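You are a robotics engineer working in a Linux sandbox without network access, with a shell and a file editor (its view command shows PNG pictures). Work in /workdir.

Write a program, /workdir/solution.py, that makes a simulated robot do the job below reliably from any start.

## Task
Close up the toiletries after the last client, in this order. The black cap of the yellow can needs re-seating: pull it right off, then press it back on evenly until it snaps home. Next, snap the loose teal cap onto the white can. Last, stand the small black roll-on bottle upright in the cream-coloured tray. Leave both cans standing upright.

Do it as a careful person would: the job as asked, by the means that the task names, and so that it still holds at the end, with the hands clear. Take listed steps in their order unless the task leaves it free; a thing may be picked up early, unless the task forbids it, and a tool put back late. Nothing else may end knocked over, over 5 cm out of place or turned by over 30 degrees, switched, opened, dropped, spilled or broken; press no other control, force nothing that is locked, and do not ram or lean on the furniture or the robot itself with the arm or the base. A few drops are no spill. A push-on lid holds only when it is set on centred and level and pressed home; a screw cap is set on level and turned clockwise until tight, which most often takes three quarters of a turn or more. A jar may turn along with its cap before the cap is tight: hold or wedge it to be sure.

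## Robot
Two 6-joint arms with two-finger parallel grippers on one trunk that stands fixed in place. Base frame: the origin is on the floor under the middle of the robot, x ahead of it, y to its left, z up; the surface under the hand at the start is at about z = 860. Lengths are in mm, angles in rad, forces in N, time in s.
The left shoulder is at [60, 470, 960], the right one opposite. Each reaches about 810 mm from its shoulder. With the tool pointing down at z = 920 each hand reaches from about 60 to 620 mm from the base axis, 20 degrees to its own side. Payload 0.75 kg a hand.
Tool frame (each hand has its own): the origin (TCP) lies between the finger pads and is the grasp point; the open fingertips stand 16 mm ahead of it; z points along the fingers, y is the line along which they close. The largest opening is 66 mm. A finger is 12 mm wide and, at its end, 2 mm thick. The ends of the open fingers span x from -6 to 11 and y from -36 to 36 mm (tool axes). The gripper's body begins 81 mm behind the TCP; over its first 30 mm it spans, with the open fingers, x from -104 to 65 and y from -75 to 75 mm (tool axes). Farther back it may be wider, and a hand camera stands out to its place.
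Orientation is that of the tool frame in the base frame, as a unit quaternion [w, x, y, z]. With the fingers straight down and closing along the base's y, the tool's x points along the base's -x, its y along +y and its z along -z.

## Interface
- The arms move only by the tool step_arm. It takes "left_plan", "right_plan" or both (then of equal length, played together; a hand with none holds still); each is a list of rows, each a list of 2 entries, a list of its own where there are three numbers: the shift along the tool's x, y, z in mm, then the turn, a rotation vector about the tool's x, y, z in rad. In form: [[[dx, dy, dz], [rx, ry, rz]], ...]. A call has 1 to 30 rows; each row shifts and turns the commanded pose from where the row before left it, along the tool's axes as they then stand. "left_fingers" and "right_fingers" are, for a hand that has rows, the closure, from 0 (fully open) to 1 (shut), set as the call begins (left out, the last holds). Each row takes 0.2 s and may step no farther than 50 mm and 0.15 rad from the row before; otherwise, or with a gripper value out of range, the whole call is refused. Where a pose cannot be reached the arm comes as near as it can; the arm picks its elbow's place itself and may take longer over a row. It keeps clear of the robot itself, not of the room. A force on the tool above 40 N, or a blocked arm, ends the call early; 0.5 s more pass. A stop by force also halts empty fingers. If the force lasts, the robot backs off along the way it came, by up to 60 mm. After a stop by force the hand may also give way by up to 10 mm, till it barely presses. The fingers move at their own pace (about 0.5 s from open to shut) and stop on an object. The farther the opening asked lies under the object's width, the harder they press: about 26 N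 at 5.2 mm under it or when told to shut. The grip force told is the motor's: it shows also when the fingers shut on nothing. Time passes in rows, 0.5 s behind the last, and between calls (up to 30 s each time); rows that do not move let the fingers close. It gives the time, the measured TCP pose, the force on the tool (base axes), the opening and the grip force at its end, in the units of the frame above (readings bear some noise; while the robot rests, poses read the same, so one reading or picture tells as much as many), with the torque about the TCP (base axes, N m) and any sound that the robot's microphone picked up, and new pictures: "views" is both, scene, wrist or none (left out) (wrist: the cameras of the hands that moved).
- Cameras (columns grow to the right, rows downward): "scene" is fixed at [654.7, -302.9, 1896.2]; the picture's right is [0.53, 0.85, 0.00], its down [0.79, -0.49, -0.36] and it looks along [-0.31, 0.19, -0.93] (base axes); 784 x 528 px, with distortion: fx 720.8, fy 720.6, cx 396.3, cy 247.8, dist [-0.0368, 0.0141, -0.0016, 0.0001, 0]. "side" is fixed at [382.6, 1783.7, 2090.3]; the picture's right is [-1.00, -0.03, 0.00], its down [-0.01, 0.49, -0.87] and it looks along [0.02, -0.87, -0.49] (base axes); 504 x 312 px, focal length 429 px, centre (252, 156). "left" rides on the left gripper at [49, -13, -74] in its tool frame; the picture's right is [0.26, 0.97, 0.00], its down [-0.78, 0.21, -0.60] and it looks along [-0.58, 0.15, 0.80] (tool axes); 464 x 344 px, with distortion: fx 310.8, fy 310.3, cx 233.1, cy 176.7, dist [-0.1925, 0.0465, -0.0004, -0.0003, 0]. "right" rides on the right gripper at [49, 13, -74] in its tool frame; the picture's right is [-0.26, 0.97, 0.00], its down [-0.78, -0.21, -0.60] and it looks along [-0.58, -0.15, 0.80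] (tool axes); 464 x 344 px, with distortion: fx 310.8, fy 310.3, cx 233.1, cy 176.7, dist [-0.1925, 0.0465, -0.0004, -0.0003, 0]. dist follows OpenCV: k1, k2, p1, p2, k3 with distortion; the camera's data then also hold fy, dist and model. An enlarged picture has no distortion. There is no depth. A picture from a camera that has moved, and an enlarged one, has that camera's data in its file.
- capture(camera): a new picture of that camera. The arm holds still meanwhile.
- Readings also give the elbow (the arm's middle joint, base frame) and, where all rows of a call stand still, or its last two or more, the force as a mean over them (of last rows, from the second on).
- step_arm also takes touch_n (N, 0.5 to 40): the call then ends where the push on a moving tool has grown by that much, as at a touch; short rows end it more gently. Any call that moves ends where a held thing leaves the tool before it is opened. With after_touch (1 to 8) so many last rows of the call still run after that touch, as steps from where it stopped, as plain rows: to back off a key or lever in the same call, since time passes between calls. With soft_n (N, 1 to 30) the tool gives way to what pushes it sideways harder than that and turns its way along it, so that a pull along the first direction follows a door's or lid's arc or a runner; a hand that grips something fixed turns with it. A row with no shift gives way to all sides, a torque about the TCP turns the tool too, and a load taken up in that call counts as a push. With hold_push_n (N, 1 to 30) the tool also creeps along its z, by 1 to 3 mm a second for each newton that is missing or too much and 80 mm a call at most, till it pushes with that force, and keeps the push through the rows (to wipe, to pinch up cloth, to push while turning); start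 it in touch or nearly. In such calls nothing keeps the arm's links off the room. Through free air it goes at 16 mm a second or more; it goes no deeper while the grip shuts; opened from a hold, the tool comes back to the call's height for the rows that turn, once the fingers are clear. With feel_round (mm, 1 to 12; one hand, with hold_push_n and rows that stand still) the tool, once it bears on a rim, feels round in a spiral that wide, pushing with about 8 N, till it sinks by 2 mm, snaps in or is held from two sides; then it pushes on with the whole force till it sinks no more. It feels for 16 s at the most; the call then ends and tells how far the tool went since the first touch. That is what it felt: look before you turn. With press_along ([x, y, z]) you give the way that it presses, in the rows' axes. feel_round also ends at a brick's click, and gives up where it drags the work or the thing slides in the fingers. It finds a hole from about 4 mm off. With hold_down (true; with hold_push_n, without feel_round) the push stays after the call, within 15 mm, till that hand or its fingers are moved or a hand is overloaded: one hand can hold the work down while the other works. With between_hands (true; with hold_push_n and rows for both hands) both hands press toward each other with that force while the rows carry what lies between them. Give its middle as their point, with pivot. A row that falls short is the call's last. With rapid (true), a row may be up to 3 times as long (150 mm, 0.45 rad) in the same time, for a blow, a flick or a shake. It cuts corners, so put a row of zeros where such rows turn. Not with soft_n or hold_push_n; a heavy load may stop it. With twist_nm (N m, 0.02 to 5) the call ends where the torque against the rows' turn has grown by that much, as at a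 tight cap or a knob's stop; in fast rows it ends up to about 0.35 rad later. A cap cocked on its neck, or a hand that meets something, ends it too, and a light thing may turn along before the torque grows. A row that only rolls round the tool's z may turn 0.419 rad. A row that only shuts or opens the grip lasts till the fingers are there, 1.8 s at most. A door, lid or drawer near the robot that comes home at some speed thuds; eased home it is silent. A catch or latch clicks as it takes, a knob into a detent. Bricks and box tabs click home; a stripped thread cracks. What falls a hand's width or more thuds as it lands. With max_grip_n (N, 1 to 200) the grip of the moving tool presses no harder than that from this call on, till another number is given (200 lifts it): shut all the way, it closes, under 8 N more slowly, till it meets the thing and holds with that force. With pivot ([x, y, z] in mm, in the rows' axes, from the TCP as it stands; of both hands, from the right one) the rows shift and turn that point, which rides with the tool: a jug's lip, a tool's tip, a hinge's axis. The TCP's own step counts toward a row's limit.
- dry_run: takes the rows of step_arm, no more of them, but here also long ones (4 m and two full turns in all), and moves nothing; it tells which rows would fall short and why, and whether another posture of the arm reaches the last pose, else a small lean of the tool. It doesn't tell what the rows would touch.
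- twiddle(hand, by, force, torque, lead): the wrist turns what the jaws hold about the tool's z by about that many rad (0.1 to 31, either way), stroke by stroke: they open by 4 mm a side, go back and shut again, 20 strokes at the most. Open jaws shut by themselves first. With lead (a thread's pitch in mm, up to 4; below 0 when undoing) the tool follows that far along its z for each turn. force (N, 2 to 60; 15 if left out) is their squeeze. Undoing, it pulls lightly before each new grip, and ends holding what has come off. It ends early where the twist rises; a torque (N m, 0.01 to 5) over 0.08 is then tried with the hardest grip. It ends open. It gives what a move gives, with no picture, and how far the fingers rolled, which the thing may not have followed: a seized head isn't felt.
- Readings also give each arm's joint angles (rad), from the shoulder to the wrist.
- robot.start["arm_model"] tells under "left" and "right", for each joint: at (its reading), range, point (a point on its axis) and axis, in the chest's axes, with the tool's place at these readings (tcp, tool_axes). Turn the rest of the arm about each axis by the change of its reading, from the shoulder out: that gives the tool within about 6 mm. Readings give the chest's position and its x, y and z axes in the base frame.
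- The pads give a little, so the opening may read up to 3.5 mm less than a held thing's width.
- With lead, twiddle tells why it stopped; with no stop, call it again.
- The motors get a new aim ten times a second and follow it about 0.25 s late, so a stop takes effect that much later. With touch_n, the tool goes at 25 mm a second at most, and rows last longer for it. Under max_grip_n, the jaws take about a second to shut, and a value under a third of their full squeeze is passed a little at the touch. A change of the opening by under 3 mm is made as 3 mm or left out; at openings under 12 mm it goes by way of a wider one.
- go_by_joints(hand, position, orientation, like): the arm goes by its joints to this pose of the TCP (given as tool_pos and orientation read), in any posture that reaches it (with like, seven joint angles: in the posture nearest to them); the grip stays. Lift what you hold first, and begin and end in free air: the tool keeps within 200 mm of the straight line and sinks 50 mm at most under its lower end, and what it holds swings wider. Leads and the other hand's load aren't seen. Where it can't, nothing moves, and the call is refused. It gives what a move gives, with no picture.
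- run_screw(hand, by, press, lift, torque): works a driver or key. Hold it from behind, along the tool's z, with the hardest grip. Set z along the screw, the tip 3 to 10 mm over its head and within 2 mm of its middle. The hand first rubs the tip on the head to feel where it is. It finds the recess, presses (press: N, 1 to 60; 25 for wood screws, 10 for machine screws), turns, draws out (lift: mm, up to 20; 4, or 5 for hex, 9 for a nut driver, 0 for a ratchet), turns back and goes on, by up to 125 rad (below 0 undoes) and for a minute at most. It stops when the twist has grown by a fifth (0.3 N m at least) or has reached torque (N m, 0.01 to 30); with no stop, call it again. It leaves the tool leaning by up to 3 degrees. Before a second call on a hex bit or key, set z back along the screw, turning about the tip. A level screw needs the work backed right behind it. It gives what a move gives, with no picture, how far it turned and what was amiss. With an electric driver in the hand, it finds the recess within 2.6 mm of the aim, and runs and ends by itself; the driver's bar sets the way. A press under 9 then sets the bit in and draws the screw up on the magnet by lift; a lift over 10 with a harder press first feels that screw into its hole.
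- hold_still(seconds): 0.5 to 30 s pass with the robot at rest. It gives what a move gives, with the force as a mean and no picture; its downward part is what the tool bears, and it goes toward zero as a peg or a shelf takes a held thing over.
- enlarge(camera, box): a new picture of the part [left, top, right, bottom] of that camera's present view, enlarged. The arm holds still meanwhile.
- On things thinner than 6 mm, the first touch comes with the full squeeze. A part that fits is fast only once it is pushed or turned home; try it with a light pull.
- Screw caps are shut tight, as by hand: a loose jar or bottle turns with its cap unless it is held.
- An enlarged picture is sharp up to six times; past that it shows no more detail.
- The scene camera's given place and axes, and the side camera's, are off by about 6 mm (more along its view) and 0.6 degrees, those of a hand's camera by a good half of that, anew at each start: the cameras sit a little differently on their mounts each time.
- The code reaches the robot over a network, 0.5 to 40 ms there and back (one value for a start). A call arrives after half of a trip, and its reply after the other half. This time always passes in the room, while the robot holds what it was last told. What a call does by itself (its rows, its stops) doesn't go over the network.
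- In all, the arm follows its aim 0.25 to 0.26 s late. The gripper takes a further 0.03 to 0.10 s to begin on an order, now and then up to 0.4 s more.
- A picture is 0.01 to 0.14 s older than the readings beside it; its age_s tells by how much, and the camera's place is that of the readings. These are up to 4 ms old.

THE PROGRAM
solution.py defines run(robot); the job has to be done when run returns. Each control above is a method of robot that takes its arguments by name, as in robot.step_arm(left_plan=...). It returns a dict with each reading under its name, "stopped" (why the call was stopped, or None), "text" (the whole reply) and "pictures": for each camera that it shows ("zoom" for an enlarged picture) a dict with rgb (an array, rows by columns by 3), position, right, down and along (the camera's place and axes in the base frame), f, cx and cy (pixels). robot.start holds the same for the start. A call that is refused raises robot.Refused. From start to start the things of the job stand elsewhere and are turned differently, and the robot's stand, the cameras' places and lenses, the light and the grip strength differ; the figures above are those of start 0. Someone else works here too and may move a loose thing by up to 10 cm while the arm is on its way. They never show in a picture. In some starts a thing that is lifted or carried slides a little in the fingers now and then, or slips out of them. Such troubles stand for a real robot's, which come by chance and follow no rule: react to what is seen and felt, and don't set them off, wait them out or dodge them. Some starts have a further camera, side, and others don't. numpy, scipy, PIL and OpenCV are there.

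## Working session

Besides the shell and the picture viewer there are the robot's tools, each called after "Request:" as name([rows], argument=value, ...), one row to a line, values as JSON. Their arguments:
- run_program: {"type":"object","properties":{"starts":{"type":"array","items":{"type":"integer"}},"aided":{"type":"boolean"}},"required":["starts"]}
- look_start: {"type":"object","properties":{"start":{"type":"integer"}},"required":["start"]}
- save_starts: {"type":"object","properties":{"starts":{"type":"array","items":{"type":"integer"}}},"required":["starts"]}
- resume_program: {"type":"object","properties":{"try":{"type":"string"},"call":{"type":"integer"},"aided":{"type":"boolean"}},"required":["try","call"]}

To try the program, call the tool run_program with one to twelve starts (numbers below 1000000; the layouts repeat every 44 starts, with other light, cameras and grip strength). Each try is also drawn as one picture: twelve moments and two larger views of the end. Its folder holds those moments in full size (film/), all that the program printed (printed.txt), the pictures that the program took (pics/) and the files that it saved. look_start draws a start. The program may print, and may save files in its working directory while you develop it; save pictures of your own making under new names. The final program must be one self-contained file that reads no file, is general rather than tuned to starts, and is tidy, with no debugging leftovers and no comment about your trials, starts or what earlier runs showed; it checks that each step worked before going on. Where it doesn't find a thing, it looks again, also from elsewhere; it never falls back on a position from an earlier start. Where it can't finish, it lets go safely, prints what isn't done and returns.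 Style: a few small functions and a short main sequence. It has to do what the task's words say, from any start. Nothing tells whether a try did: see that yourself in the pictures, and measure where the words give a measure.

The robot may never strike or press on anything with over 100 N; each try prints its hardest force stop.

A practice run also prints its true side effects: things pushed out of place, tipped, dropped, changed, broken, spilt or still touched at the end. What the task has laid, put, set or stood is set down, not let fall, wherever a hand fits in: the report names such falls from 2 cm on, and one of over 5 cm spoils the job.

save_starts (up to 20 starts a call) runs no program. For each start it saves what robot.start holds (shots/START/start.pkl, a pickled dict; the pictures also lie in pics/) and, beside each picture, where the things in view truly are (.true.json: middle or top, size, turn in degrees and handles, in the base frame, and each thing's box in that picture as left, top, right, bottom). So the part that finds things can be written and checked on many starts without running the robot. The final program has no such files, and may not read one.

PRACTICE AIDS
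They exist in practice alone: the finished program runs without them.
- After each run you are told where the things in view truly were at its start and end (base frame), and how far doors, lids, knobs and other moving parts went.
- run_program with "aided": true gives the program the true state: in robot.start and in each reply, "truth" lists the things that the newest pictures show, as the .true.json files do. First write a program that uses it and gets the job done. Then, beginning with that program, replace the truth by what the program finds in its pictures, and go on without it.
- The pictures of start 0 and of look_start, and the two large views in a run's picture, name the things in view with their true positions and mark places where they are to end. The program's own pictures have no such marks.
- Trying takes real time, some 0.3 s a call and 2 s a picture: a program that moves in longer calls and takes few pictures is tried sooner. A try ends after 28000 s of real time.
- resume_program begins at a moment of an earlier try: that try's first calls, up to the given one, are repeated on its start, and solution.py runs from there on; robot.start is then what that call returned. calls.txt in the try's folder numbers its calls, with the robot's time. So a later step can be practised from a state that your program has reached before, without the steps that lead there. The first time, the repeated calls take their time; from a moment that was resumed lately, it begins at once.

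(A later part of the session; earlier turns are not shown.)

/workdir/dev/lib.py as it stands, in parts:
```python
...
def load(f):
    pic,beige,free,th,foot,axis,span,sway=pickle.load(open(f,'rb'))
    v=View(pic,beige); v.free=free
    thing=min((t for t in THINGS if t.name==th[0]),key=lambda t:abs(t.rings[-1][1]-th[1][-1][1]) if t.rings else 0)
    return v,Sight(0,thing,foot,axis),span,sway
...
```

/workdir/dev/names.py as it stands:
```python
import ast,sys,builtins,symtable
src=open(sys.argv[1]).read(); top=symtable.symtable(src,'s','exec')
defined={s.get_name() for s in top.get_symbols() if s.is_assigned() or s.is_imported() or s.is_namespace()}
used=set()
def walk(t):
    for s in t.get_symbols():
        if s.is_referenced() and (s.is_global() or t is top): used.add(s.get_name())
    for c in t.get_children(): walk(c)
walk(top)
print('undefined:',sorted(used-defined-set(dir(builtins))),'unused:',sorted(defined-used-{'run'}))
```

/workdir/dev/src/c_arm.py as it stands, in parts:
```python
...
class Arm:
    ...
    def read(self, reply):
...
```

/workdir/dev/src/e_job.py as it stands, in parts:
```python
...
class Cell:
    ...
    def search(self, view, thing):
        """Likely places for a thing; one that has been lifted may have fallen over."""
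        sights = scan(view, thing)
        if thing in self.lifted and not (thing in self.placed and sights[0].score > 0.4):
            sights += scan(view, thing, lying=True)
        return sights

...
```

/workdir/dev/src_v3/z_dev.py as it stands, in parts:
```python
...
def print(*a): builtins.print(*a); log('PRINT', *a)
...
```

```bash
cd /workdir; cat > /tmp/a.py <<'E'
import glob,re,pickle,numpy as np
from collections import defaultdict
np.set_printoptions(precision=2,suppress=True,linewidth=200)
side=[];Z=[]
for f in sorted(glob.glob('runs/02[349]_*/out.txt')):
    L=[l for l in open(f) if 'TRUE' not in l]
    for i,l in enumerate(L):
        m=re.search(r'SEE d(\d+) white can s=([\d.]+) .* d=\[(.*?)\]',l)
        if m and 'teal cap' in L[i-1] and any('jump' in x for x in L[i-3:i]) : side.append(np.array(m[3].split(),float))
side=np.array(side); print('side',len(side),np.sort(np.linalg.norm(side,axis=1)).round(), np.sort(np.linalg.norm(side[:,:2],axis=1)).round())
S=defaultdict(list)
for f in sorted(glob.glob('runs/029_*/v*.pkl')):
    pic,beige,free,th,foot,axis,span,sway=pickle.load(open(f,'rb'))
    n=f[-6:-4]; t=open(f[:-7]+'out.txt').read()
    S[th[0],th[1][-1][1],span].append(float(re.search(r'SEE d'+n+r' .*? s=([\d.]+)',t)[1]))
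for k in sorted(S): print(k,len(S[k]),np.sort(S[k])[:5])
for f in sorted(glob.glob('runs/0[23][3490]_*/out.txt')):
    L=[l for l in open(f) if 'TRUE' not in l]
    for i,l in enumerate(L):
        if 'seat.press' in l and 'seat.press' not in L[i-1]:
            j=i-1; z=[]
            while len(z)<2 and j>0:
                j-=1
                if 'glide' in L[j] and 'SEE' in L[j+1]: z.append(float(re.search(r'e=\[(.*?)\]',L[j])[1].split()[2]))
            Z.append(z)
Z=np.array(Z); print(len(Z),'up7',np.sort(Z[:,0])[-10:],'up14',np.sort(Z[:,1])[-10:])
E
python3 /tmp/a.py
```

```text
side 30 [ 1.  2.  3.  3.  3.  3.  4.  4.  4.  5.  5.  5.  6.  6.  6.  7.  8.  9.  9. 10. 11. 11. 13. 14. 15. 15. 16. 16. 17. 21.] [ 1.  2.  2.  2.  2.  3.  3.  3.  3.  4.  5.  5.  5.  6.  6.  6.  6.  6.  6.  6.  7.  8.  9.  9. 10. 10. 11. 11. 11. 14.]
('black cap', 47.5, 4) 36 [0.62 0.66 0.66 0.67 0.68]
('roll-on', 88, 4) 25 [0.35 0.49 0.51 0.53 0.54]
('roll-on', 88, 7) 14 [0.35 0.39 0.43 0.44 0.47]
('roll-on', 88, 12) 14 [0.45 0.45 0.49 0.5  0.51]
('roll-on', 88, 24) 8 [0.21 0.22 0.26 0.27 0.36]
('roll-on', 88, 45) 14 [0.49 0.51 0.52 0.53 0.53]
('teal cap', 47.5, 4) 60 [0.67 0.68 0.68 0.68 0.68]
('teal cap', 47.5, 7) 12 [0.57 0.6  0.62 0.62 0.63]
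('teal cap', 47.5, 12) 12 [0.63 0.63 0.64 0.67 0.67]
('teal cap', 47.5, 45) 12 [0.66 0.66 0.66 0.66 0.67]
('white can', 180, 6) 20 [0.41 0.43 0.5  0.5  0.51]
('white can', 180, 7) 13 [0.48 0.48 0.5  0.51 0.51]
('white can', 180, 12) 13 [0.52 0.52 0.52 0.54 0.55]
('white can', 180, 20) 12 [0.51 0.55 0.56 0.56 0.56]
('white can', 180, 45) 13 [0.52 0.53 0.53 0.54 0.55]
('white can', 199.3, 7) 1 [0.61]
('white can', 199.3, 12) 1 [0.63]
('white can', 199.3, 45) 1 [0.59]
('yellow can', 180, 6) 20 [0.48 0.5  0.52 0.52 0.54]
('yellow can', 199.3, 4) 12 [0.67 0.67 0.67 0.68 0.68]
('yellow can', 199.3, 7) 38 [0.58 0.59 0.59 0.61 0.61]
('yellow can', 199.3, 12) 38 [0.61 0.62 0.63 0.63 0.64]
('yellow can', 199.3, 45) 38 [0.6  0.6  0.61 0.62 0.62]
82 up7 [1.4 1.7 1.9 2.  2.  2.6 2.6 3.1 4.9 5.8] up14 [1.7 1.7 1.8 1.9 1.9 2.  3.5 3.8 3.9 5.8]
```

```bash
cd /workdir && wc dev/src/*.py && cat dev/build.sh && cat dev/src/a_geo.py
```

```text
   46   160  1225 dev/src/a_geo.py
  259  1942 14064 dev/src/b_vis.py
  234  1434 11046 dev/src/c_arm.py
  244  1538 11367 dev/src/d_plan.py
  450  2123 17855 dev/src/e_job.py
    8    18   328 dev/src/x1.py
   17   132  1116 dev/src/x2.py
   25   169  1554 dev/src/x3.py
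   21   139  1098 dev/src/x4.py
    9    42   342 dev/src/x5.py
   24   199  1436 dev/src/x6.py
   86   612  5136 dev/src/z_dev.py
 1423  8508 66567 total
#!/bin/bash
cd /workdir/dev/src; cat a_geo.py b_vis.py c_arm.py d_plan.py e_job.py > ../../solution.py
python3 ../names.py ../../solution.py
if [ "$1" = dev ]; then cat z_dev.py >> ../../solution.py; fi
if [ -n "$2" ]; then cat $2 >> ../../solution.py; fi
cd /tmp; python3 -c "import runpy; runpy.run_path('/workdir/solution.py')" && wc -l /workdir/solution.py
"""Re-seat the yellow can's cap, cap the white can, stand the roll-on bottle in the tray.

Lengths are in mm. Things are found by matching their outlines and colours: roughly in the
scene camera, then closely in the camera of the hand that is about to touch them.
"""
from collections import Counter, namedtuple
from functools import cache
from itertools import product

import cv2
import numpy as np
from scipy.spatial.transform import Rotation

DEG = np.pi / 180
UP = np.array([0.0, 0.0, 1.0])
LEVEL = np.eye(3)[:2]
WORKTOP = 860


# ---------------------------------------------------------------- geometry

def unit(v):
    return v / np.maximum(np.linalg.norm(v, axis=-1, keepdims=True), 1e-9)


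def turn(vector):
    return cv2.Rodrigues(np.array(vector, float))[0]


def turn_vector(R):
    return Rotation.from_matrix(R).as_rotvec()


def turn_between(a, b):
    normal = np.cross(a, b)
    return turn(unit(normal) * np.arctan2(np.linalg.norm(normal), a @ b))


def heading(yaw):
    return np.array([np.cos(yaw), np.sin(yaw), 0.0])


def aim(yaw, pitch):
    """Tool axes for fingers that point along yaw and dip by pitch, with the camera underneath."""
    return turn(UP * yaw) @ turn([0, np.pi / 2 + pitch, 0])
```

```bash
cd /workdir && cat dev/src/b_vis.py
```

```text
# ---------------------------------------------------------------- the things

# A colour is (mean, spread) of log brightness, red-green and yellow-blue, against the room's beige.
BLACK = (-1.5, -0.03, -0.15), (0.4, 0.2, 0.25)
YELLOW = (-0.45, 0.18, 0.6), (0.5, 0.15, 0.25)
WHITE = (-0.1, -0.03, -0.1), (0.5, 0.15, 0.22)
STEEL = (-0.64, 0.07, 0.07), (0.25, 0.1, 0.15)
TEAL = (-0.6, -0.55, -0.32), (0.5, 0.2, 0.2)
GREY = (-0.45, -0.09, -0.13), (0.35, 0.1, 0.15)
CREAM = (0.02, 0.03, 0.22), (0.3, 0.1, 0.15)

# A round thing, from its foot up: radius, height, colour of the band above, whether the ring shows.
Thing = namedtuple('Thing', 'name rings')
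SEAT = 151.8  # the height of a seated cap's rim on its can
DOME = ((25, 149.6, STEEL, True), (13.6, 164.1, None, False), (6.9, 164.1, WHITE, False), (6.9, 180, WHITE, False))


def cap_rings(colour, z=0):
    return (26, z, colour, True), (26, z + 39.7, colour, False), (20.9, z + 47.5, colour, False)


YELLOW_CAN = Thing('yellow can', ((25, 0, YELLOW, False), (25, 149.6, None, True)) + cap_rings(BLACK, SEAT))
YELLOW_OPEN = Thing('yellow can', ((25, 0, YELLOW, False),) + DOME)
WHITE_CAN = Thing('white can', ((25, 0, WHITE, False), (25, 149.6, None, True)) + cap_rings(TEAL, SEAT))
WHITE_OPEN = Thing('white can', ((25, 0, WHITE, False),) + DOME)
BLACK_CAP = Thing('black cap', cap_rings(BLACK))
TEAL_CAP = Thing('teal cap', cap_rings(TEAL))
ROLL_ON = Thing('roll-on', ((21, 4.4, None, False), (21, 59.5, BLACK, False), (12.2, 71.5, GREY, True),
                            (12.2, 87.2, GREY, False), (11.3, 88, GREY, False)))
TRAY = Thing('tray', ())
YELLOW_SET, WHITE_SET = (YELLOW_CAN, YELLOW_OPEN, BLACK_CAP), (WHITE_CAN, WHITE_OPEN, TEAL_CAP)

# Where a thing was seen, and how well. The axis of the tray is the direction of its short side.
Sight = namedtuple('Sight', 'score thing foot axis')
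SURE = 0.42  # the score of a close look that can be trusted


def model(thing, foot, axis, eye, gap=2.5):
    """What an eye sees of a thing: outline points, their tangents, and points by colour."""
    if thing is TRAY:
        return tray_model(foot, axis)
    height = (eye - foot) @ axis
    toward = eye - foot - height * axis
    far = max(np.linalg.norm(toward), 1e-6)
    frame = np.array([toward / far, np.cross(axis, toward / far), axis])
    rz = np.array([ring[:2] for ring in thing.rings], float)
    rz = np.vstack([[0, rz[0, 1]], rz, [0, rz[-1, 1]]])
    slope = unit(np.diff(rz, axis=0))

    def ring(r, z, phi):
        return np.stack(np.broadcast_arrays(r * np.cos(phi), r * np.sin(phi), z), -1).reshape(-1, 3)

    def facing(k, phi):
        return slope[k, 1] * (far * np.cos(phi) - rz[k, 0]) - slope[k, 0] * (height - rz[k, 1])

    def in_sight(points):
        ray = unit([far, 0, height] - points)
        probe = points[:, None] + ray[:, None] * np.geomspace(2, 120, 10)[:, None]
        radius = np.interp(probe[..., 2], rz[1:-1, 1] + 1e-6 * np.arange(len(rz) - 2), rz[1:-1, 0], 0, 0)
        return (np.hypot(probe[..., 0], probe[..., 1]) > radius - 0.3).all(1)

    points, tangents, patches = [], [], []
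    for k, (r, z, colour, shows) in enumerate(thing.rings, 1):
        phi = np.linspace(-np.pi, np.pi, int(2 * np.pi * r / gap), endpoint=False)
        below, above = facing(k - 1, phi) > 0, facing(k, phi) > 0
        phi = phi[(below | above) if shows else (below ^ above)]
        points.append(ring(r, z, phi))
        tangents.append(ring(1, 0, phi + np.pi / 2))
        cos = (r + slope[k, 0] * (height - z) / slope[k, 1]) / far if slope[k, 1] > 0.2 else 1
        for side in (np.arccos(cos), -np.arccos(cos)) if abs(cos) < 1 else ():
            band = np.linspace(rz[k], rz[k + 1], max(4, int(np.linalg.norm(rz[k + 1] - rz[k]) / gap)))[1:-1]
            points.append(ring(band[:, 0], band[:, 1], side))
            tangents.append(ring(slope[k, 0], slope[k, 1], np.full(len(band), side)))
        if colour:
            phi = np.linspace(-np.pi, np.pi, 12, endpoint=False)
            band = np.linspace(rz[k], rz[k + 1], 5)[1:-1]
            skin = ring(band[:, :1], band[:, 1:], phi[facing(k, phi) > 0.2 * np.hypot(far, height - z)])
            patches.append((colour, foot + skin[in_sight(skin)] @ frame))
    points, tangents = np.vstack(points), np.vstack(tangents)
    keep = in_sight(points) & (np.linalg.norm(np.cross(tangents, unit([far, 0, height] - points)), axis=1) > 0.25)
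    return foot + points[keep] @ frame, tangents[keep] @ frame, patches


def tray_model(foot, axis):
    """Both edges of the tray's rim, and its floor."""
    axes = np.array([axis, np.cross(UP, axis), UP])
    along = np.linspace(-0.85, 0.85, 9)[:, None]
    points, tangents = [], []
    for half, k, sign in product(((85, 100), (79, 94)), (0, 1), (1, -1)):
        points.append(UP * 45 + sign * half[k] * axes[k] + along * half[1 - k] * axes[1 - k])
        tangents.append(np.tile(axes[1 - k], (len(along), 1)))
    floor = np.array(list(product((-45, 0, 45), (-55, 0, 55), (4,)))) @ axes
    return foot + np.vstack(points), np.vstack(tangents), [(CREAM, foot + floor)]


# ---------------------------------------------------------------- seeing

class View:
    """A picture with its camera; free marks the pixels that the robot does not cover."""
    PAD = 250

    def __init__(self, picture, beige=None):
        self.picture = picture
        self.eye = np.array(picture['position'], float)
        self.axes = np.array([picture[k] for k in ('right', 'down', 'along')], float)
        light = np.log(cv2.GaussianBlur(picture['rgb'].astype(np.float32), (0, 0), 0.7) + 25)
        tone = light @ np.float32([[1 / 3, 1.5, 0.75], [1 / 3, -1.5, 0.75], [1 / 3, 0, -1.5]])
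        self.beige = np.median(tone[tone[..., 0] >= np.median(tone[..., 0])], axis=0) if beige is None else beige
        self.tone = tone - self.beige
        self.free = np.pad(np.ones(np.array(tone.shape[:2]) - 6, np.uint8), 3)
        self.maps = {}

    def project(self, points):
        c = self.picture
        d = (points - self.eye) @ self.axes.T
        xy = d[..., :2] / np.maximum(d[..., 2:], 1)
        k1, k2 = c.get('dist', (0, 0))[:2]
        r2 = np.minimum((xy ** 2).sum(-1, keepdims=True), 2)
        return xy * (1 + k1 * r2 + k2 * r2 ** 2) * [c['f'], c.get('fy', c['f'])] + [c['cx'], c['cy']]

    def outline(self, points, tangents):
        uv = self.project(points)
        return uv, unit(self.project(points + 0.1 * tangents) - uv)[:, ::-1] * [1, -1]

    def hide(self, points):
        hull = cv2.convexHull(self.project(points).clip(-3000, 3000).astype(np.int32))
        cv2.polylines(cv2.fillConvexPoly(self.free, hull, 0), [hull], True, 0, 4)
        self.maps = {}

    def shows(self, uv):
        u, v = np.moveaxis(np.rint(uv).astype(int), -1, 0)
        return self.free[v.clip(0, len(self.free) - 1), u.clip(0, self.free.shape[1] - 1)] > 0

    def sample(self, uv):
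        return cv2.remap(self.tone, uv.astype(np.float32), None, cv2.INTER_LINEAR, borderMode=cv2.BORDER_REPLICATE)

    def edge_map(self, direction):
        """How clearly each pixel is an edge that faces this way, counted in twelfths of a half turn."""
        if direction not in self.maps:
            gx, gy = (cv2.Sobel(self.tone, cv2.CV_32F, dx, 1 - dx) / 8 for dx in (1, 0))
            c, s = np.float32(heading(direction * np.pi / 12)[:2])
            step = (np.linalg.norm(gx * c + gy * s, axis=2) - 2 * np.linalg.norm(gy * c - gx * s, axis=2)).clip(0)
            self.maps[direction] = np.pad(cv2.GaussianBlur(step / (step + 0.03), (0, 0), 1.3) * self.free, self.PAD)
        return self.maps[direction]

    def colour_map(self, colour):
        if colour not in self.maps:
            misfit = (((self.tone - np.float32(colour[0])) / np.float32(colour[1])) ** 2).sum(2)
            self.maps[colour] = np.pad(np.exp(-misfit / 4) * self.free, self.PAD)
        return self.maps[colour]

    def sweep(self, points, tangents, patches, reach):
        """How well a model's edges and colours agree with the picture, for each shift of it in pixels."""
        def total(maps, uv):
            corner = np.rint(uv).astype(int) + self.PAD - reach
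            side = 2 * reach + 1
            return sum((m[v:v + side, u:u + side] for m, (u, v) in zip(maps, corner)
                        if 0 <= u <= m.shape[1] - side and 0 <= v <= m.shape[0] - side), np.zeros((side, side), 'f'))
        uv, normal = self.outline(points, tangents)
        bins = np.rint(np.arctan2(normal[:, 1], normal[:, 0]) / np.pi * 12).astype(int) % 12
        edges = total(map(self.edge_map, bins), uv) / max(1, len(uv))
        colours = sum(total([self.colour_map(c)] * len(p), self.project(p)) for c, p in patches)
        return edges, colours / max(1, sum(len(p) for _, p in patches))

    def steps(self, uv, normal, reach):
        """Offset and strength of the edges that cross each point's normal."""
        offset = np.arange(-reach - 1, reach + 1.01, 0.5)
        line = uv[:, None] + offset[:, None] * normal[:, None]
        tone = sum(self.sample(line + k * normal[:, None, ::-1] * [1, -1]) for k in (-1.5, 0, 1.5)) / 3
        step = np.linalg.norm(tone[:, 2:] - tone[:, :-2], axis=2)
        a, b, c = step[:, :-2], step[:, 1:-1], step[:, 2:]
        peak = (b > a) & (b >= c) & self.shows(line[:, 2:-2])
        return offset[2:-2] + 0.25 * (a - c) / np.minimum(a - 2 * b + c, -1e-9), peak * b / (b + 0.03)


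def slide(view, sight, span, ways, gap=4):
    """Shift a sight by up to span along two ways, to where the picture agrees best with it."""
    shape = model(sight.thing, sight.foot, sight.axis, view.eye, gap)
    if len(shape[0]) < 15:
        return sight._replace(score=0)
    middle = shape[0][np.linalg.norm(view.project(shape[0]) - view.project(view.eye + view.axes[2]), axis=1).argmin()]
    reach = min(int(span * view.picture['f'] / np.linalg.norm(middle - view.eye)) + 2, 110)
    edges, colours = view.sweep(*shape, reach)
    score = edges * (colours + 0.2)
    row, column = np.unravel_index(score.argmax(), score.shape)
    pixels = view.project(middle + ways) - view.project(middle)
    move = np.linalg.lstsq(pixels.T, [column - reach, row - reach], rcond=None)[0] @ ways
    return sight._replace(score=float(score[row, column]), foot=sight.foot + move)


def ranked(sights):
    return sorted(sights, key=lambda sight: -sight.score)


def apart(sight, other):
    return np.linalg.norm(sight.foot - other.foot) if other else np.inf


def lies(sight):
    return sight.thing is not TRAY and sight.axis[2] < 0.8


def scan(view, thing, lying=False):
    """The likeliest places on the whole counter for a thing: standing, or else lying flat or propped up."""
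    z, axes = WORKTOP, [heading(yaw * DEG) for yaw in range(0, 180, 5)] if thing is TRAY else [UP]
    if lying:
        z, axes = z + thing.rings[0][0], [unit(heading(yaw * DEG) + rise * UP) for yaw in range(0, 360, 10) for rise in (0, 0.5)]
    cells = [np.array([x, y, z], float) for x in range(260, 780, 100) for y in range(-650, 500, 100)]
    rough = [slide(view, Sight(0, thing, foot, axis), 70, LEVEL) for foot in cells if view.shows(view.project(foot)) for axis in axes]
    fine = ranked(slide(view, sight, 8, LEVEL) for sight in ranked(rough)[:20 + len(axes)])
    return [sight for k, sight in enumerate(fine) if all(apart(sight, better) > 20 for better in fine[:k])][:3]


def refine(view, sight, sway):
    """Pull a sight onto the nearest edges; sway is about how far its axis may be off."""
    thing, foot, axis = sight[1:]
    tilts = np.linalg.svd(axis[None])[2][1:]
    prior = np.diag([15.0 ** -2] * 3 + [sway ** -2] * 2)
    for reach in (8, 6, 4, 3, 2, 2):
        points, tangents, _ = model(thing, foot, axis, view.eye)
        uv, normal = view.outline(points, tangents)
        seen = view.shows(uv)
        if seen.sum() < 15:
            return sight._replace(score=0)
        points, uv, normal = points[seen], uv[seen], normal[seen]
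        offset, strength = view.steps(uv, normal, reach + 2)
        middle = foot + axis * ((points - foot) @ axis).mean()
        moves = [*np.eye(3), *(np.cross(tilt, points - middle) for tilt in tilts)]
        J = np.stack([((view.project(points + 1e-4 * m) - uv) * normal).sum(1) * 1e4 for m in moves], 1)
        change, undo = np.zeros(5), np.r_[0, 0, 0, tilts @ np.cross(axis, sight.axis)]
        for spread in reach / np.array([1.5, 2.2, 3]):
            weight = strength ** 2 * np.exp(-0.5 * ((offset - (J @ change)[:, None]) / spread) ** 2) / 4
            pick = np.arange(len(uv)), weight.argmax(1)
            change = np.linalg.solve((J.T * weight[pick]) @ J + prior, J.T @ (weight * offset)[pick] + prior @ undo)
        R = turn(change[3:] @ tilts)
        foot, axis = middle + change[:3] + R @ (foot - middle), R @ axis
    agreement = strength[pick] * np.exp(-0.5 * (offset[pick] - J @ change) ** 2)
    points, tangents, patches = model(thing, foot, axis, view.eye)
    edges = view.sweep(points, tangents, patches, 0)[0].item() * len(points)
    return Sight(float(agreement.sum() + 2 * edges) / (len(uv) + 6) / 3, thing, foot, axis)


def guesses(view, sight, span, sway):
    """For each distance from the camera, the place and lean of a thing that match best."""
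    top = sight.thing.rings[-1][1] - 25
    centre = sight.foot + top * sight.axis
    ray = unit(centre - view.eye)
    axes = [turn(ray * roll) @ sight.axis for roll in np.arange(-5, 6) * 0.035 if abs(roll) <= 1.5 * sway]
    return [ranked(slide(view, sight._replace(foot=centre + ray * depth - top * axis, axis=axis), span, view.axes[:2], 2.5)
                   for axis in axes)[0] for depth in np.linspace(-span, span, 2 * int(span / 5) + 3)]


def locate(view, sight, span, sway):
    """Find a thing in a close view, within span of where it is expected and about sway of its lean."""
    rough = guesses(view, sight, span, sway)
    if span > 15:  # a long shift changes the outline
        rough += guesses(view, sight._replace(foot=ranked(rough)[0].foot), 15, sway)
    return ranked(refine(view, guess, sway) for guess in rough)[0]
```

```bash
cd /workdir && cat dev/src/c_arm.py
```

```text
# ---------------------------------------------------------------- the arms

SHOULDER = {'left': np.array([60.0, 470, 960]), 'right': np.array([60.0, -470, 960])}
OTHER = {'left': 'right', 'right': 'left'}
UPPER_ARM, FOREARM, HAND = np.array([60.0, 0, 300]), 300.0, 199.3
SPAN = np.linalg.norm(UPPER_ARM) + FOREARM
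LOW, HIGH = np.array([[-3.05, -1.81, 0.04, -3.05, -1.83, -3.05], [3.05, 1.22, 3.1, 3.05, 2.19, 3.05]])
STIFFNESS = np.array([60, 230, 230, 78, 45, 10]) * 1000.0  # N mm / rad
LAG = np.array([-3, -2, -2, -3, -2, -3]) / 1000  # rad that a rising joint trails its command
# The open hand as boxes (lowest and highest corner, tool axes), from the fingertips back to the wrist.
BOXES = np.array([[[-8, -38, 0], [11, 38, 16]], [[-16, -55, -22], [15, 55, 0]], [[-30, -75, -81], [16, 75, -22]],
                  [[30, -35, -81], [60, 35, -67]], [[-45, -75, -125], [65, 75, -81]], [[-104, -28, -135], [-45, 28, -81]],
                  [[-45, -45, -230], [45, 45, -125]]])
# Edges of a finger that its camera sees, and a hull round the finger; y counts from the pad.
FINGER_EDGES = (((10.2, 0.3, 16.4), (-1.5, 0.3, 16.4), 6), ((-1.5, 0.3, 16.4), (-18.1, 4.9, -29.3), 30),
                ((13.5, 16, -12.2), (8.3, 4.3, 14), 20))
FINGER_HULL = np.array([(11, -0.7, 17), (-2.5, -0.7, 17), (-26, 5.5, -48), (-10, 40, -35), (15, 22, -22), (9, 3, 17)])
STILL = [[0, 0, 0], [0, 0, 0]]


class Trouble(Exception):
    """Something did not go as it should."""


class Halted(Trouble):
    """A move was cut short."""


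def mirror(hand):
    return np.array([-1, 1, 1, -1, 1, -1]) if hand == 'left' else np.ones(6)


def forward(hand, q):
    """The tool's pose at these joint angles."""
    q = q * mirror(hand)
    R = turn(UP * q[0]) @ turn([0, q[1], 0])
    elbow = SHOULDER[hand] + R @ UPPER_ARM
    R = R @ turn([0, q[2] - np.pi / 2, 0])
    wrist = elbow + FOREARM * R[:, 0]
    R = R @ turn([q[3], 0, 0]) @ turn([0, q[4], 0]) @ turn([q[5], 0, 0])
    return wrist + HAND * R[:, 0], R @ turn([0, np.pi / 2, 0])


def wrist_at(hand, pose):
    """The wrist's place, from the shoulder."""
    return pose[0] - HAND * pose[1][:, 2] - SHOULDER[hand]


def inverse(hand, pose, near=None):
    """Joint angles for a pose; out of reach, those of the stretched arm.

    The wrist is set nearest to near, or else by the tool's pitch alone, so that it never flips with a load.
    """
    wrist = wrist_at(hand, pose)
    far, upper = np.clip(np.linalg.norm(wrist), 20, SPAN - 0.2), SPAN - FOREARM
    yaw, rise = np.arctan2(wrist[1], wrist[0]), np.arctan2(wrist[2], np.hypot(*wrist[:2]))
    lean = np.arctan2(*UPPER_ARM[::-2]) - rise - np.arccos((upper ** 2 + far ** 2 - FOREARM ** 2) / (2 * upper * far))
    dip = np.arccos((FOREARM ** 2 + far ** 2 - upper ** 2) / (2 * FOREARM * far)) - rise
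    M = aim(yaw, dip - np.pi / 2).T @ pose[1] @ turn([0, -np.pi / 2, 0])
    both = [mirror(hand) * [yaw, lean, dip - lean + np.pi / 2, np.arctan2(s * M[1, 0], -s * M[2, 0]),
                            s * np.arccos(np.clip(M[0, 0], -1, 1)), np.arctan2(s * M[0, 1], s * M[0, 2])] for s in (1, -1)]
    return both[int(pose[1][2, 2] > -0.4)] if near is None else min(both, key=lambda q: np.abs(q - near)[3:].sum())


def spare_reach(hand, pose):
    return SPAN - np.linalg.norm(wrist_at(hand, pose))


def bearing(hand, point):
    return np.arctan2(*(point - SHOULDER[hand])[1::-1])


def between(start, goal, step=15, angle=0.08):
    """Poses along the straight way from start to goal, start left out."""
    shift, twist = goal[0] - start[0], turn_vector(start[1].T @ goal[1])
    count = int(max(np.linalg.norm(shift) / step, np.linalg.norm(twist) / angle)) + 1
    return [(start[0] + shift * t, start[1] @ turn(twist * t)) for t in np.arange(1, count + 1) / count]


def moved(pose, shift):
    return pose[0] + shift, pose[1]


def raised(sight, height):
    return sight._replace(foot=sight.foot + height * sight.axis)


def to_tool(pose, sight):
    return sight._replace(foot=pose[1].T @ (sight.foot - pose[0]), axis=pose[1].T @ sight.axis)


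def to_base(pose, sight):
    return sight._replace(foot=pose[0] + pose[1] @ sight.foot, axis=pose[1] @ sight.axis)


class Arm:
    """One arm. Its joints are soft and stick, so each command is set off by the lag that it will have."""

    def __init__(self, robot, hand):
        self.robot, self.hand, self.heard = robot, hand, set()
        self.load, self.origin, self.aloft, self.engaged = None, None, False, False
        self.read(robot.start)
        self.command, self.lag = self.pose, LAG
        picture = robot.start['pictures'][hand]
        view = View(picture)
        self.beige, self.axes = view.beige, view.axes @ self.pose[1]
        self.eye = self.pose[1].T @ (view.eye - self.pose[0]) - self.finger_offset(view)

    def read(self, reply):
        w, x, y, z = reply[self.hand + '_orientation']
        self.pose = np.array(reply[self.hand + '_tool_pos']), Rotation.from_quat([x, y, z, w]).as_matrix()
        self.q = inverse(self.hand, self.pose, np.delete(reply[self.hand + '_joint angles'], 2))
        self.width = reply[self.hand + '_gripper_width']
        self.heard |= {sound for sound in ('pop', 'snap') if sound in reply['text']}
        if 'snap' in reply['text']:
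            self.aloft = False

    def on_finger(self, points, side):
        return self.pose[0] + (points + [0, self.width / 2, 0]) * [1, side, 1] @ self.pose[1].T

    def finger_offset(self, view):
        """How far the fingers lie from where the camera's given mount puts them, in tool axes."""
        points, tangents = [], []
        for side, (a, b, count) in product((1, -1), FINGER_EDGES):
            points.append(self.on_finger(np.linspace(a, b, count + 2)[1:-1], side))
            tangents.append(np.gradient(points[-1], axis=0) * side)
        uv, normal = view.outline(np.vstack(points), np.vstack(tangents))
        points, normal, offset = np.vstack(points)[view.shows(uv)], normal[view.shows(uv)], np.zeros(3)
        for span, width in ((10, 3), (1.5, 1)):
            trials = offset + span * np.mgrid[-1:1.01:0.1, -1:1.01:0.1, -1:1.01:0.2].reshape(3, -1).T
            uv = view.project(points + (trials @ self.pose[1].T)[:, None])
            contrast = view.sample(uv + width * normal) - view.sample(uv - width * normal)
            offset = trials[np.abs(np.tanh(contrast[..., 0]).mean(1)).argmax()]
        return offset

    def look(self):
        p, R = self.pose
        picture = self.robot.capture(camera=self.hand)['pictures'][self.hand]
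        right, down, along = self.axes @ R.T
        view = View(dict(picture, position=p + R @ self.eye, right=right, down=down, along=along), self.beige)
        hull = np.linspace(FINGER_HULL, np.roll(FINGER_HULL, -1, 0), 10).reshape(-1, 3)
        for side in (1, -1):
            view.hide(self.on_finger(hull, side))
        return view

    def band(self, q):
        """How far each joint's command must turn back before the joint follows."""
        radius = np.linalg.norm((forward(self.hand, q)[0] - SHOULDER[self.hand])[:2])
        return np.array([6, 0.075 * radius + 1, 16, 6, 12, 6]) / 1000

    def lag_at(self, q):
        """What the joints will trail by when they come to q; one that stays keeps what it has."""
        band, now = self.band(q), self.q - inverse(self.hand, self.command, self.q)
        return np.where(np.abs(q - self.q) > 0.0015, self.lag + band * (q < self.q), now.clip(self.lag, self.lag + band))

    def rows(self, poses):
        rows = []
        for goal in poses:
            for p, R in between(self.command, goal, 45, 0.14):
                p0, R0 = self.command
                rows.append([(R0.T @ (p - p0)).tolist(), turn_vector(R0.T @ R).tolist()])
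                self.command = p, R
        return rows

    def jump(self, pose):
        """Go by the joints, through free air."""
        q, self.lag = inverse(self.hand, pose), LAG
        q = np.clip(q - self.lag_at(q), LOW, HIGH)
        p, R = forward(self.hand, q)
        x, y, z, w = Rotation.from_matrix(R).as_quat().tolist()
        try:
            reply = self.robot.go_by_joints(hand=self.hand, position=p.tolist(), orientation=[w, x, y, z],
                                            like=np.insert(q, 2, 0).tolist())
        except self.robot.Refused:
            steps = int(np.abs(q - self.q).max() / 0.1) + 2
            return play({self: [forward(self.hand, q) for q in np.linspace(self.q, q, steps)[1:]]})
        self.command = p, R
        take_in(reply, [self])
        if self.pose[0][2] > pose[0][2] + 30:
            raise Halted('the hand has come down on something')

    def glide(self, pose, step=15, free=True):
        """Go straight; in free air, learn from what is left over."""
        path, q = [], self.q
        for waypoint in between(self.pose, pose, max(step, np.linalg.norm(pose[0] - self.pose[0]) / 20)):
            q = inverse(self.hand, waypoint, q)
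            path.append(q)
        lag, moving = self.lag_at(q), np.abs(q - self.q) > 0.0015
        play({self: [forward(self.hand, np.clip(q - lag, LOW, HIGH)) for q in path]})
        if free:
            self.lag = np.clip(self.lag + 0.8 * moving * (self.q - q), -0.03, 0.03)

    def settle(self, pose, within=2.0):
        for _ in range(3):
            self.glide(pose)
            if np.linalg.norm(self.pose[0] - pose[0]) < within:
                break

    def straining(self, q, force):
        """The command under which the tool, stuck at q, bears on something with this force."""
        here = forward(self.hand, q)[0]
        J = np.array([forward(self.hand, q + dq)[0] - here for dq in 1e-5 * np.eye(6)]) * 1e5
        wind_up = J @ force / STIFFNESS
        lag = self.lag + self.band(q) * (1 - np.tanh(wind_up / 0.003)) / 2
        return forward(self.hand, np.clip(q + wind_up - lag, LOW, HIGH))

    def fingers(self, closure):
        take_in(self.robot.step_arm(**{self.hand + '_plan': [STILL] * 4, self.hand + '_fingers': closure}), [self])


def take_in(reply, arms):
    """Update arms from a reply; a lost load or a stop is trouble."""
    cut_short = reply['stopped'] or ('short by' in reply['text'] and 'a pose was out of reach')
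    for arm in arms:
        arm.read(reply)
        if cut_short:
            arm.command = arm.pose
    for arm in arms:
        if arm.load and (arm.width < 2 * arm.load.thing.rings[0][0] - 12 or 'left the tool' in reply['text']):
            name, arm.load = arm.load.thing.name, None
            raise Trouble(f'the {name} slipped in the fingers')
    if cut_short:
        raise Halted(cut_short)


def play(paths):
    """Command each arm through its poses, all in one call."""
    plans = {arm.hand + '_plan': arm.rows(poses) for arm, poses in paths.items()}
    count = max(map(len, plans.values()))
    plans = {name: rows + [STILL] * (count - len(rows)) for name, rows in plans.items()}
    for first in range(0, count, 30):
        take_in(next(iter(paths)).robot.step_arm(**{name: rows[first:first + 30] for name, rows in plans.items()}), paths)
```

```bash
cd /workdir && cat dev/src/d_plan.py
```

```text
# ---------------------------------------------------------------- planning

# The fingers hold a thing this high above its foot; they point along yaw and dip by pitch.
Grip = namedtuple('Grip', 'height yaw pitch')
ENOUGH = 30  # a margin beyond which more is no better

# Ways to hold a thing, as (cost, height, pitch).
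CAN_STYLES = [(abs(pitch - 12) / 6 + (height - 100) / 12, height, pitch * DEG) for height in (100, 120) for pitch in (0, 6, 12, 18)]
CAP_STYLES = [(max(42 - pitch, (pitch - 42) / 2) / 2, 25, pitch * DEG) for pitch in (30, 34, 38, 42, 48, 54)]
BOTTLE_STYLES = [(abs(pitch - 65) / 8, 42, pitch * DEG) for pitch in range(40, 91, 10)]


def choose(options, margins):
    """Of (cost, option) pairs the one whose least margin, less its cost, is greatest, with that value."""
    best = -np.inf, None
    for cost, option in sorted(options, key=lambda pair: pair[0]):
        value = ENOUGH - cost
        if value <= best[0]:
            break
        for margin in margins(option):
            value = min(value, margin - cost)
            if value <= best[0]:
                break
        else:
            best = value, option
    return best


def jointly(*values):
    """The value of a plan with two parts: mostly that of the worse."""
    return min(values) + 0.3 * (max(values) - ENOUGH)


def surface(sight):
    if sight.thing is TRAY:
        return tray_model(sight.foot, sight.axis)[0]
    r, z = np.array([ring[:2] for ring in sight.thing.rings], float).T
    heights, phi = np.linspace(0, z[-1], int(z[-1] / 20) + 2)[:, None], np.arange(10) * np.pi / 5
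    r = np.interp(heights, z, r)
    points = np.stack(np.broadcast_arrays(r * np.cos(phi), r * np.sin(phi), heights), -1).reshape(-1, 3)
    return sight.foot + points @ turn_between(UP, sight.axis).T


def obstacles_in(layout, *but):
    """Points on the other things, and on a fence beyond the last of them that stands for the wall."""
    names = [sight.thing.name for sight in but if sight]
    wall = min([-640, *(sight.foot[1] - 120 for sight in layout.values())])
    fence = list(product(range(200, 700, 40), [wall], range(880, 1100, 40)))
    return np.vstack([fence, *(surface(sight) for name, sight in layout.items() if name not in names)])


def room(pose, obstacles, load=None):
    """The margin that a hand, with its load, has from the obstacles and the worktop."""
    local = (obstacles - pose[0]) @ pose[1]
    gap = np.linalg.norm(np.maximum(BOXES[:, :1] - local, local - BOXES[:, 1:]).clip(0), axis=2).min()
    if load:
        height = (local - load.foot) @ load.axis
        aside = np.linalg.norm(local - load.foot - height[:, None] * load.axis, axis=1) - load.thing.rings[0][0]
        gap = min(gap, np.hypot(aside.clip(0), np.maximum(-height, height - load.thing.rings[-1][1]).clip(0)).min())
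    return 2 * min(gap - 8, pose[0][2] + (BOXES[3:] * pose[1][2]).min(1).sum(1).min() - WORKTOP)


def margins_along(hand, poses, obstacles, load=None):
    """How far these poses stay from both ends of the reach, a straight wrist, the joints' stops and the obstacles."""
    for pose in poses:
        yield 1.2 * (spare_reach(hand, pose) - 10)
        yield np.hypot(*wrist_at(hand, pose)[:2]) - 140
        q = inverse(hand, pose)
        yield 100 * min(abs(q[4]), (q - LOW).min(), (HIGH - q).min())
        yield room(pose, obstacles, load)


def hold_pose(sight, grip):
    return sight.foot + grip.height * sight.axis, turn_between(UP, sight.axis) @ aim(grip.yaw, grip.pitch)


def place_pose(load, goal, yaw):
    """The pose, pointing along yaw, that puts a load's foot and axis where the goal's are."""
    R = aim(yaw, np.arctan2(-load.axis[2], -load.axis[0]))
    R = turn_between(R @ load.axis, goal.axis) @ R
    return goal.foot - R @ load.foot, R


def yaw_of(pose):
    return np.arctan2(-pose[1][0, 1], pose[1][1, 1])


def short_of(pose, back, up):
    return moved(pose, up * UP - back * heading(yaw_of(pose)))


def drawn_back(pose):
    return moved(pose, -70 * pose[1][:, 2])


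def way_in(hand, pose):
    """Where a hand stops to look on its way to a grip."""
    return [short_of(pose, back, up) for back, up in ((90, 30), (45, 12), (12, 2))]


def way_up(hand, pose):
    return [moved(pose, up * UP) for up in (35, 70)]


def way_down(hand, pose):
    """Where a hand stops to look on its way to a lying thing, and its way up again."""
    return [moved(pose, pose[1] @ [0.2 * back, 0, -back]) for back in (100, 70)] + way_up(hand, pose)


def way_off(hand, pose):
    return way_in(hand, pose) + way_up(hand, pose)


def way_on(hand, pose):
    """The way to seat a cap begins off to one side, where the cap does not hide the can."""
    R = aim(yaw_of(pose), 44 * DEG)
    return [(pose[0] + R @ [0, -110 if hand == 'left' else 110, -115], R), *way_off(hand, pose)]


def swings(pitch):
    """How far a hand may point aside from straight out of its shoulder, as (cost, angle)."""
    return [(abs(swing) * (0.03 + 0.15 * np.cos(pitch)), swing * DEG) for swing in range(-90, 91, 10)]


def plan_grip(hand, sight, height, pitch, way, obstacles, beside=None):
    """The best way round for a hand at a thing; beside is the yaw of the other hand, if that is there too."""
    def margins(grip):
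        if beside is not None:
            yield abs(grip.yaw - beside) / DEG - 60
        pose = hold_pose(sight, grip)
        yield from margins_along(hand, [pose, *way(hand, pose)], obstacles)
        yield room(drawn_back(pose), obstacles)
    if lies(sight):
        return choose([(0, Grip(height, np.arctan2(*sight.axis[1::-1]), pitch))], margins)
    return choose([(cost, Grip(height, bearing(hand, sight.foot) + swing, pitch)) for cost, swing in swings(pitch)], margins)


def plan_best(styles, plan, hands=SHOULDER):
    """Of what plan gives for each hand and style, as (value, result), the best."""
    plan = cache(plan)
    value, best = choose([(cost, (hand, *style)) for hand in hands for cost, *style in styles], lambda x: [plan(*x)[0]])
    return value, plan(*best)[1]


def plan_transfer(layout, sight, goal, styles, way):
    """A hand and its grips to take a thing and to put it at a goal."""
    def plan(hand, height, pitch):
        first, pick = plan_grip(hand, sight, height, pitch, way_down if lies(sight) else way_in, at_sight)
        second, place = plan_grip(hand, goal, height, pitch, way, at_goal)
        return jointly(first, second), (hand, pick, place)
    at_sight, at_goal = obstacles_in(layout, sight), obstacles_in(layout, sight, goal)
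    if lies(sight):  # it is held above its axis, and the fingers may brush the tray's wall beside it
        at_sight = at_sight[np.linalg.norm(at_sight - raised(sight, 40).foot, axis=1) > 85] - 8 * UP
    return plan_best(styles, plan)


def plan_aside(layout, sight, spots, pitches, then=lambda spot: ENOUGH):
    """The best of these spots to put a thing on, with the hand and its grips; then gives the value of what follows."""
    def plan(spot):
        value, way = plan_transfer(layout, sight, spot, styles, way_up)
        return value, (spot, *way)

    def margins(spot):
        yield np.linalg.norm(obstacles_in(layout, sight) - spot.foot - 45 * UP, axis=1).min() - 50
        yield plan(spot)[0]
        yield then(spot)
    styles = [(0, sight.thing.rings[-1][1] / 2, pitch * DEG) for pitch in pitches]
    return plan(choose([(apart(spot, sight) / 100, spot) for spot in spots], margins)[1])


def plan_righting(layout, sight, origin):
    """Stand a fallen thing up in line with the foremost thing, or failing that first lay it there more handily."""
    def stand(fallen):
        return plan_aside(layout, fallen, [sight._replace(foot=foot, axis=UP) for foot in feet], (30, 34, 38))
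    front = min(surface(other)[:, 0].min() for other in (origin, *layout.values()))
    feet = [np.r_[xy, WORKTOP] for xy in (origin.foot[:2], *product((front + 35, front + 75), range(-350, 101, 50)))]
    lying = [sight._replace(foot=foot + sight.thing.rings[0][0] * UP, axis=heading(yaw)) for foot in feet for yaw in (-1.6, 1.6)]
    direct = stand(sight)
    return direct if direct[0] > -3 else plan_aside(layout, sight, lying, range(-30, 31, 10), lambda spot: stand(spot)[0])


def plan_pull(layout, can):
    """One hand and its grip on a can, and the other hand's grip on the cap."""
    @cache
    def on_cap(hand, beside):
        return plan_best(CAP_STYLES, lambda hand, height, pitch: plan_grip(
            hand, can, SEAT + height - 1, pitch, way_off, obstacles, beside), [hand])

    def plan(hand, height, pitch):
        first, hold = plan_grip(hand, can, height, pitch, way_in, obstacles)
        second, pull = on_cap(OTHER[hand], round(hold.yaw, 1))
        return jointly(min(first + 5, ENOUGH), second), (hand, hold, pull)
    obstacles = obstacles_in(layout, can)
    return plan_best(CAN_STYLES, plan)


def plan_slide(layout, can, goal):
    """A hand and its grips at both ends, to slide a can over the worktop to a goal."""
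    def grips(hand, height, pitch, swing):
        return [Grip(height, bearing(hand, end.foot) + swing, pitch) for end in (can, goal)]

    def margins(option):
        hand, (start, end) = option[0], map(hold_pose, (can, goal), grips(*option))
        yield from margins_along(hand, [start, end, *way_in(hand, start), *way_in(hand, end)], obstacles)
        yield from margins_along(hand, between(start, end, 25, 0.2), obstacles, to_tool(start, can))
    obstacles = obstacles_in(layout, can)
    value, best = choose([(cost + more, (hand, height, pitch, swing)) for hand in SHOULDER
                          for cost, height, pitch in CAN_STYLES for more, swing in swings(pitch)], margins)
    return value, (best[0], *grips(*best))


def cans_in(layout):
    return [sight for sight in layout.values() if sight.thing.name.endswith('can')]


def free_spots(layout, can):
    """Places to slide a can to: short of the worktop's edge, and in front of whatever stands behind the cans."""
    front = min(can.foot[0], 20 + min(sight.foot[0] for sight in layout.values()))
    back = max(sight.foot[0] for sight in cans_in(layout))
    return [can._replace(foot=can.foot + [x, y, 0]) for x in range(0, -241, -30) for y in range(-240, 241, 30)
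            if front <= can.foot[0] + x <= back - abs(y) / 2]


def plan_spot(layout, can, plan, spots):
    """Which of these spots a can had best be slid to, going by the value that plan gives a layout; mostly none."""
    def margins(spot):
        sliding = ENOUGH if spot is can else plan_slide(layout, can, spot)[0]
        yield sliding
        yield jointly(sliding, plan({**layout, can.thing.name: spot})[0])
    return choose([(0, can), *((7 + apart(spot, can) / 45, spot) for spot in spots)], margins)


def plan_move(layout, can, plan):
    """Which can to slide where, before the work on this can; the other one may be in the way."""
    spots = free_spots(layout, can)
    value, spot = plan_spot(layout, can, plan, spots)
    for other in cans_in(layout):
        if value < 10 and other is not can:
            ideal = plan_spot({name: sight for name, sight in layout.items() if sight is not other}, can, plan, spots)[1]
            worth, aside = plan_spot(layout, other, lambda cleared: plan_spot(cleared, can, plan, [ideal]), free_spots(layout, other))
            if worth > value + 1:
                return other, aside
    return can, spot
```

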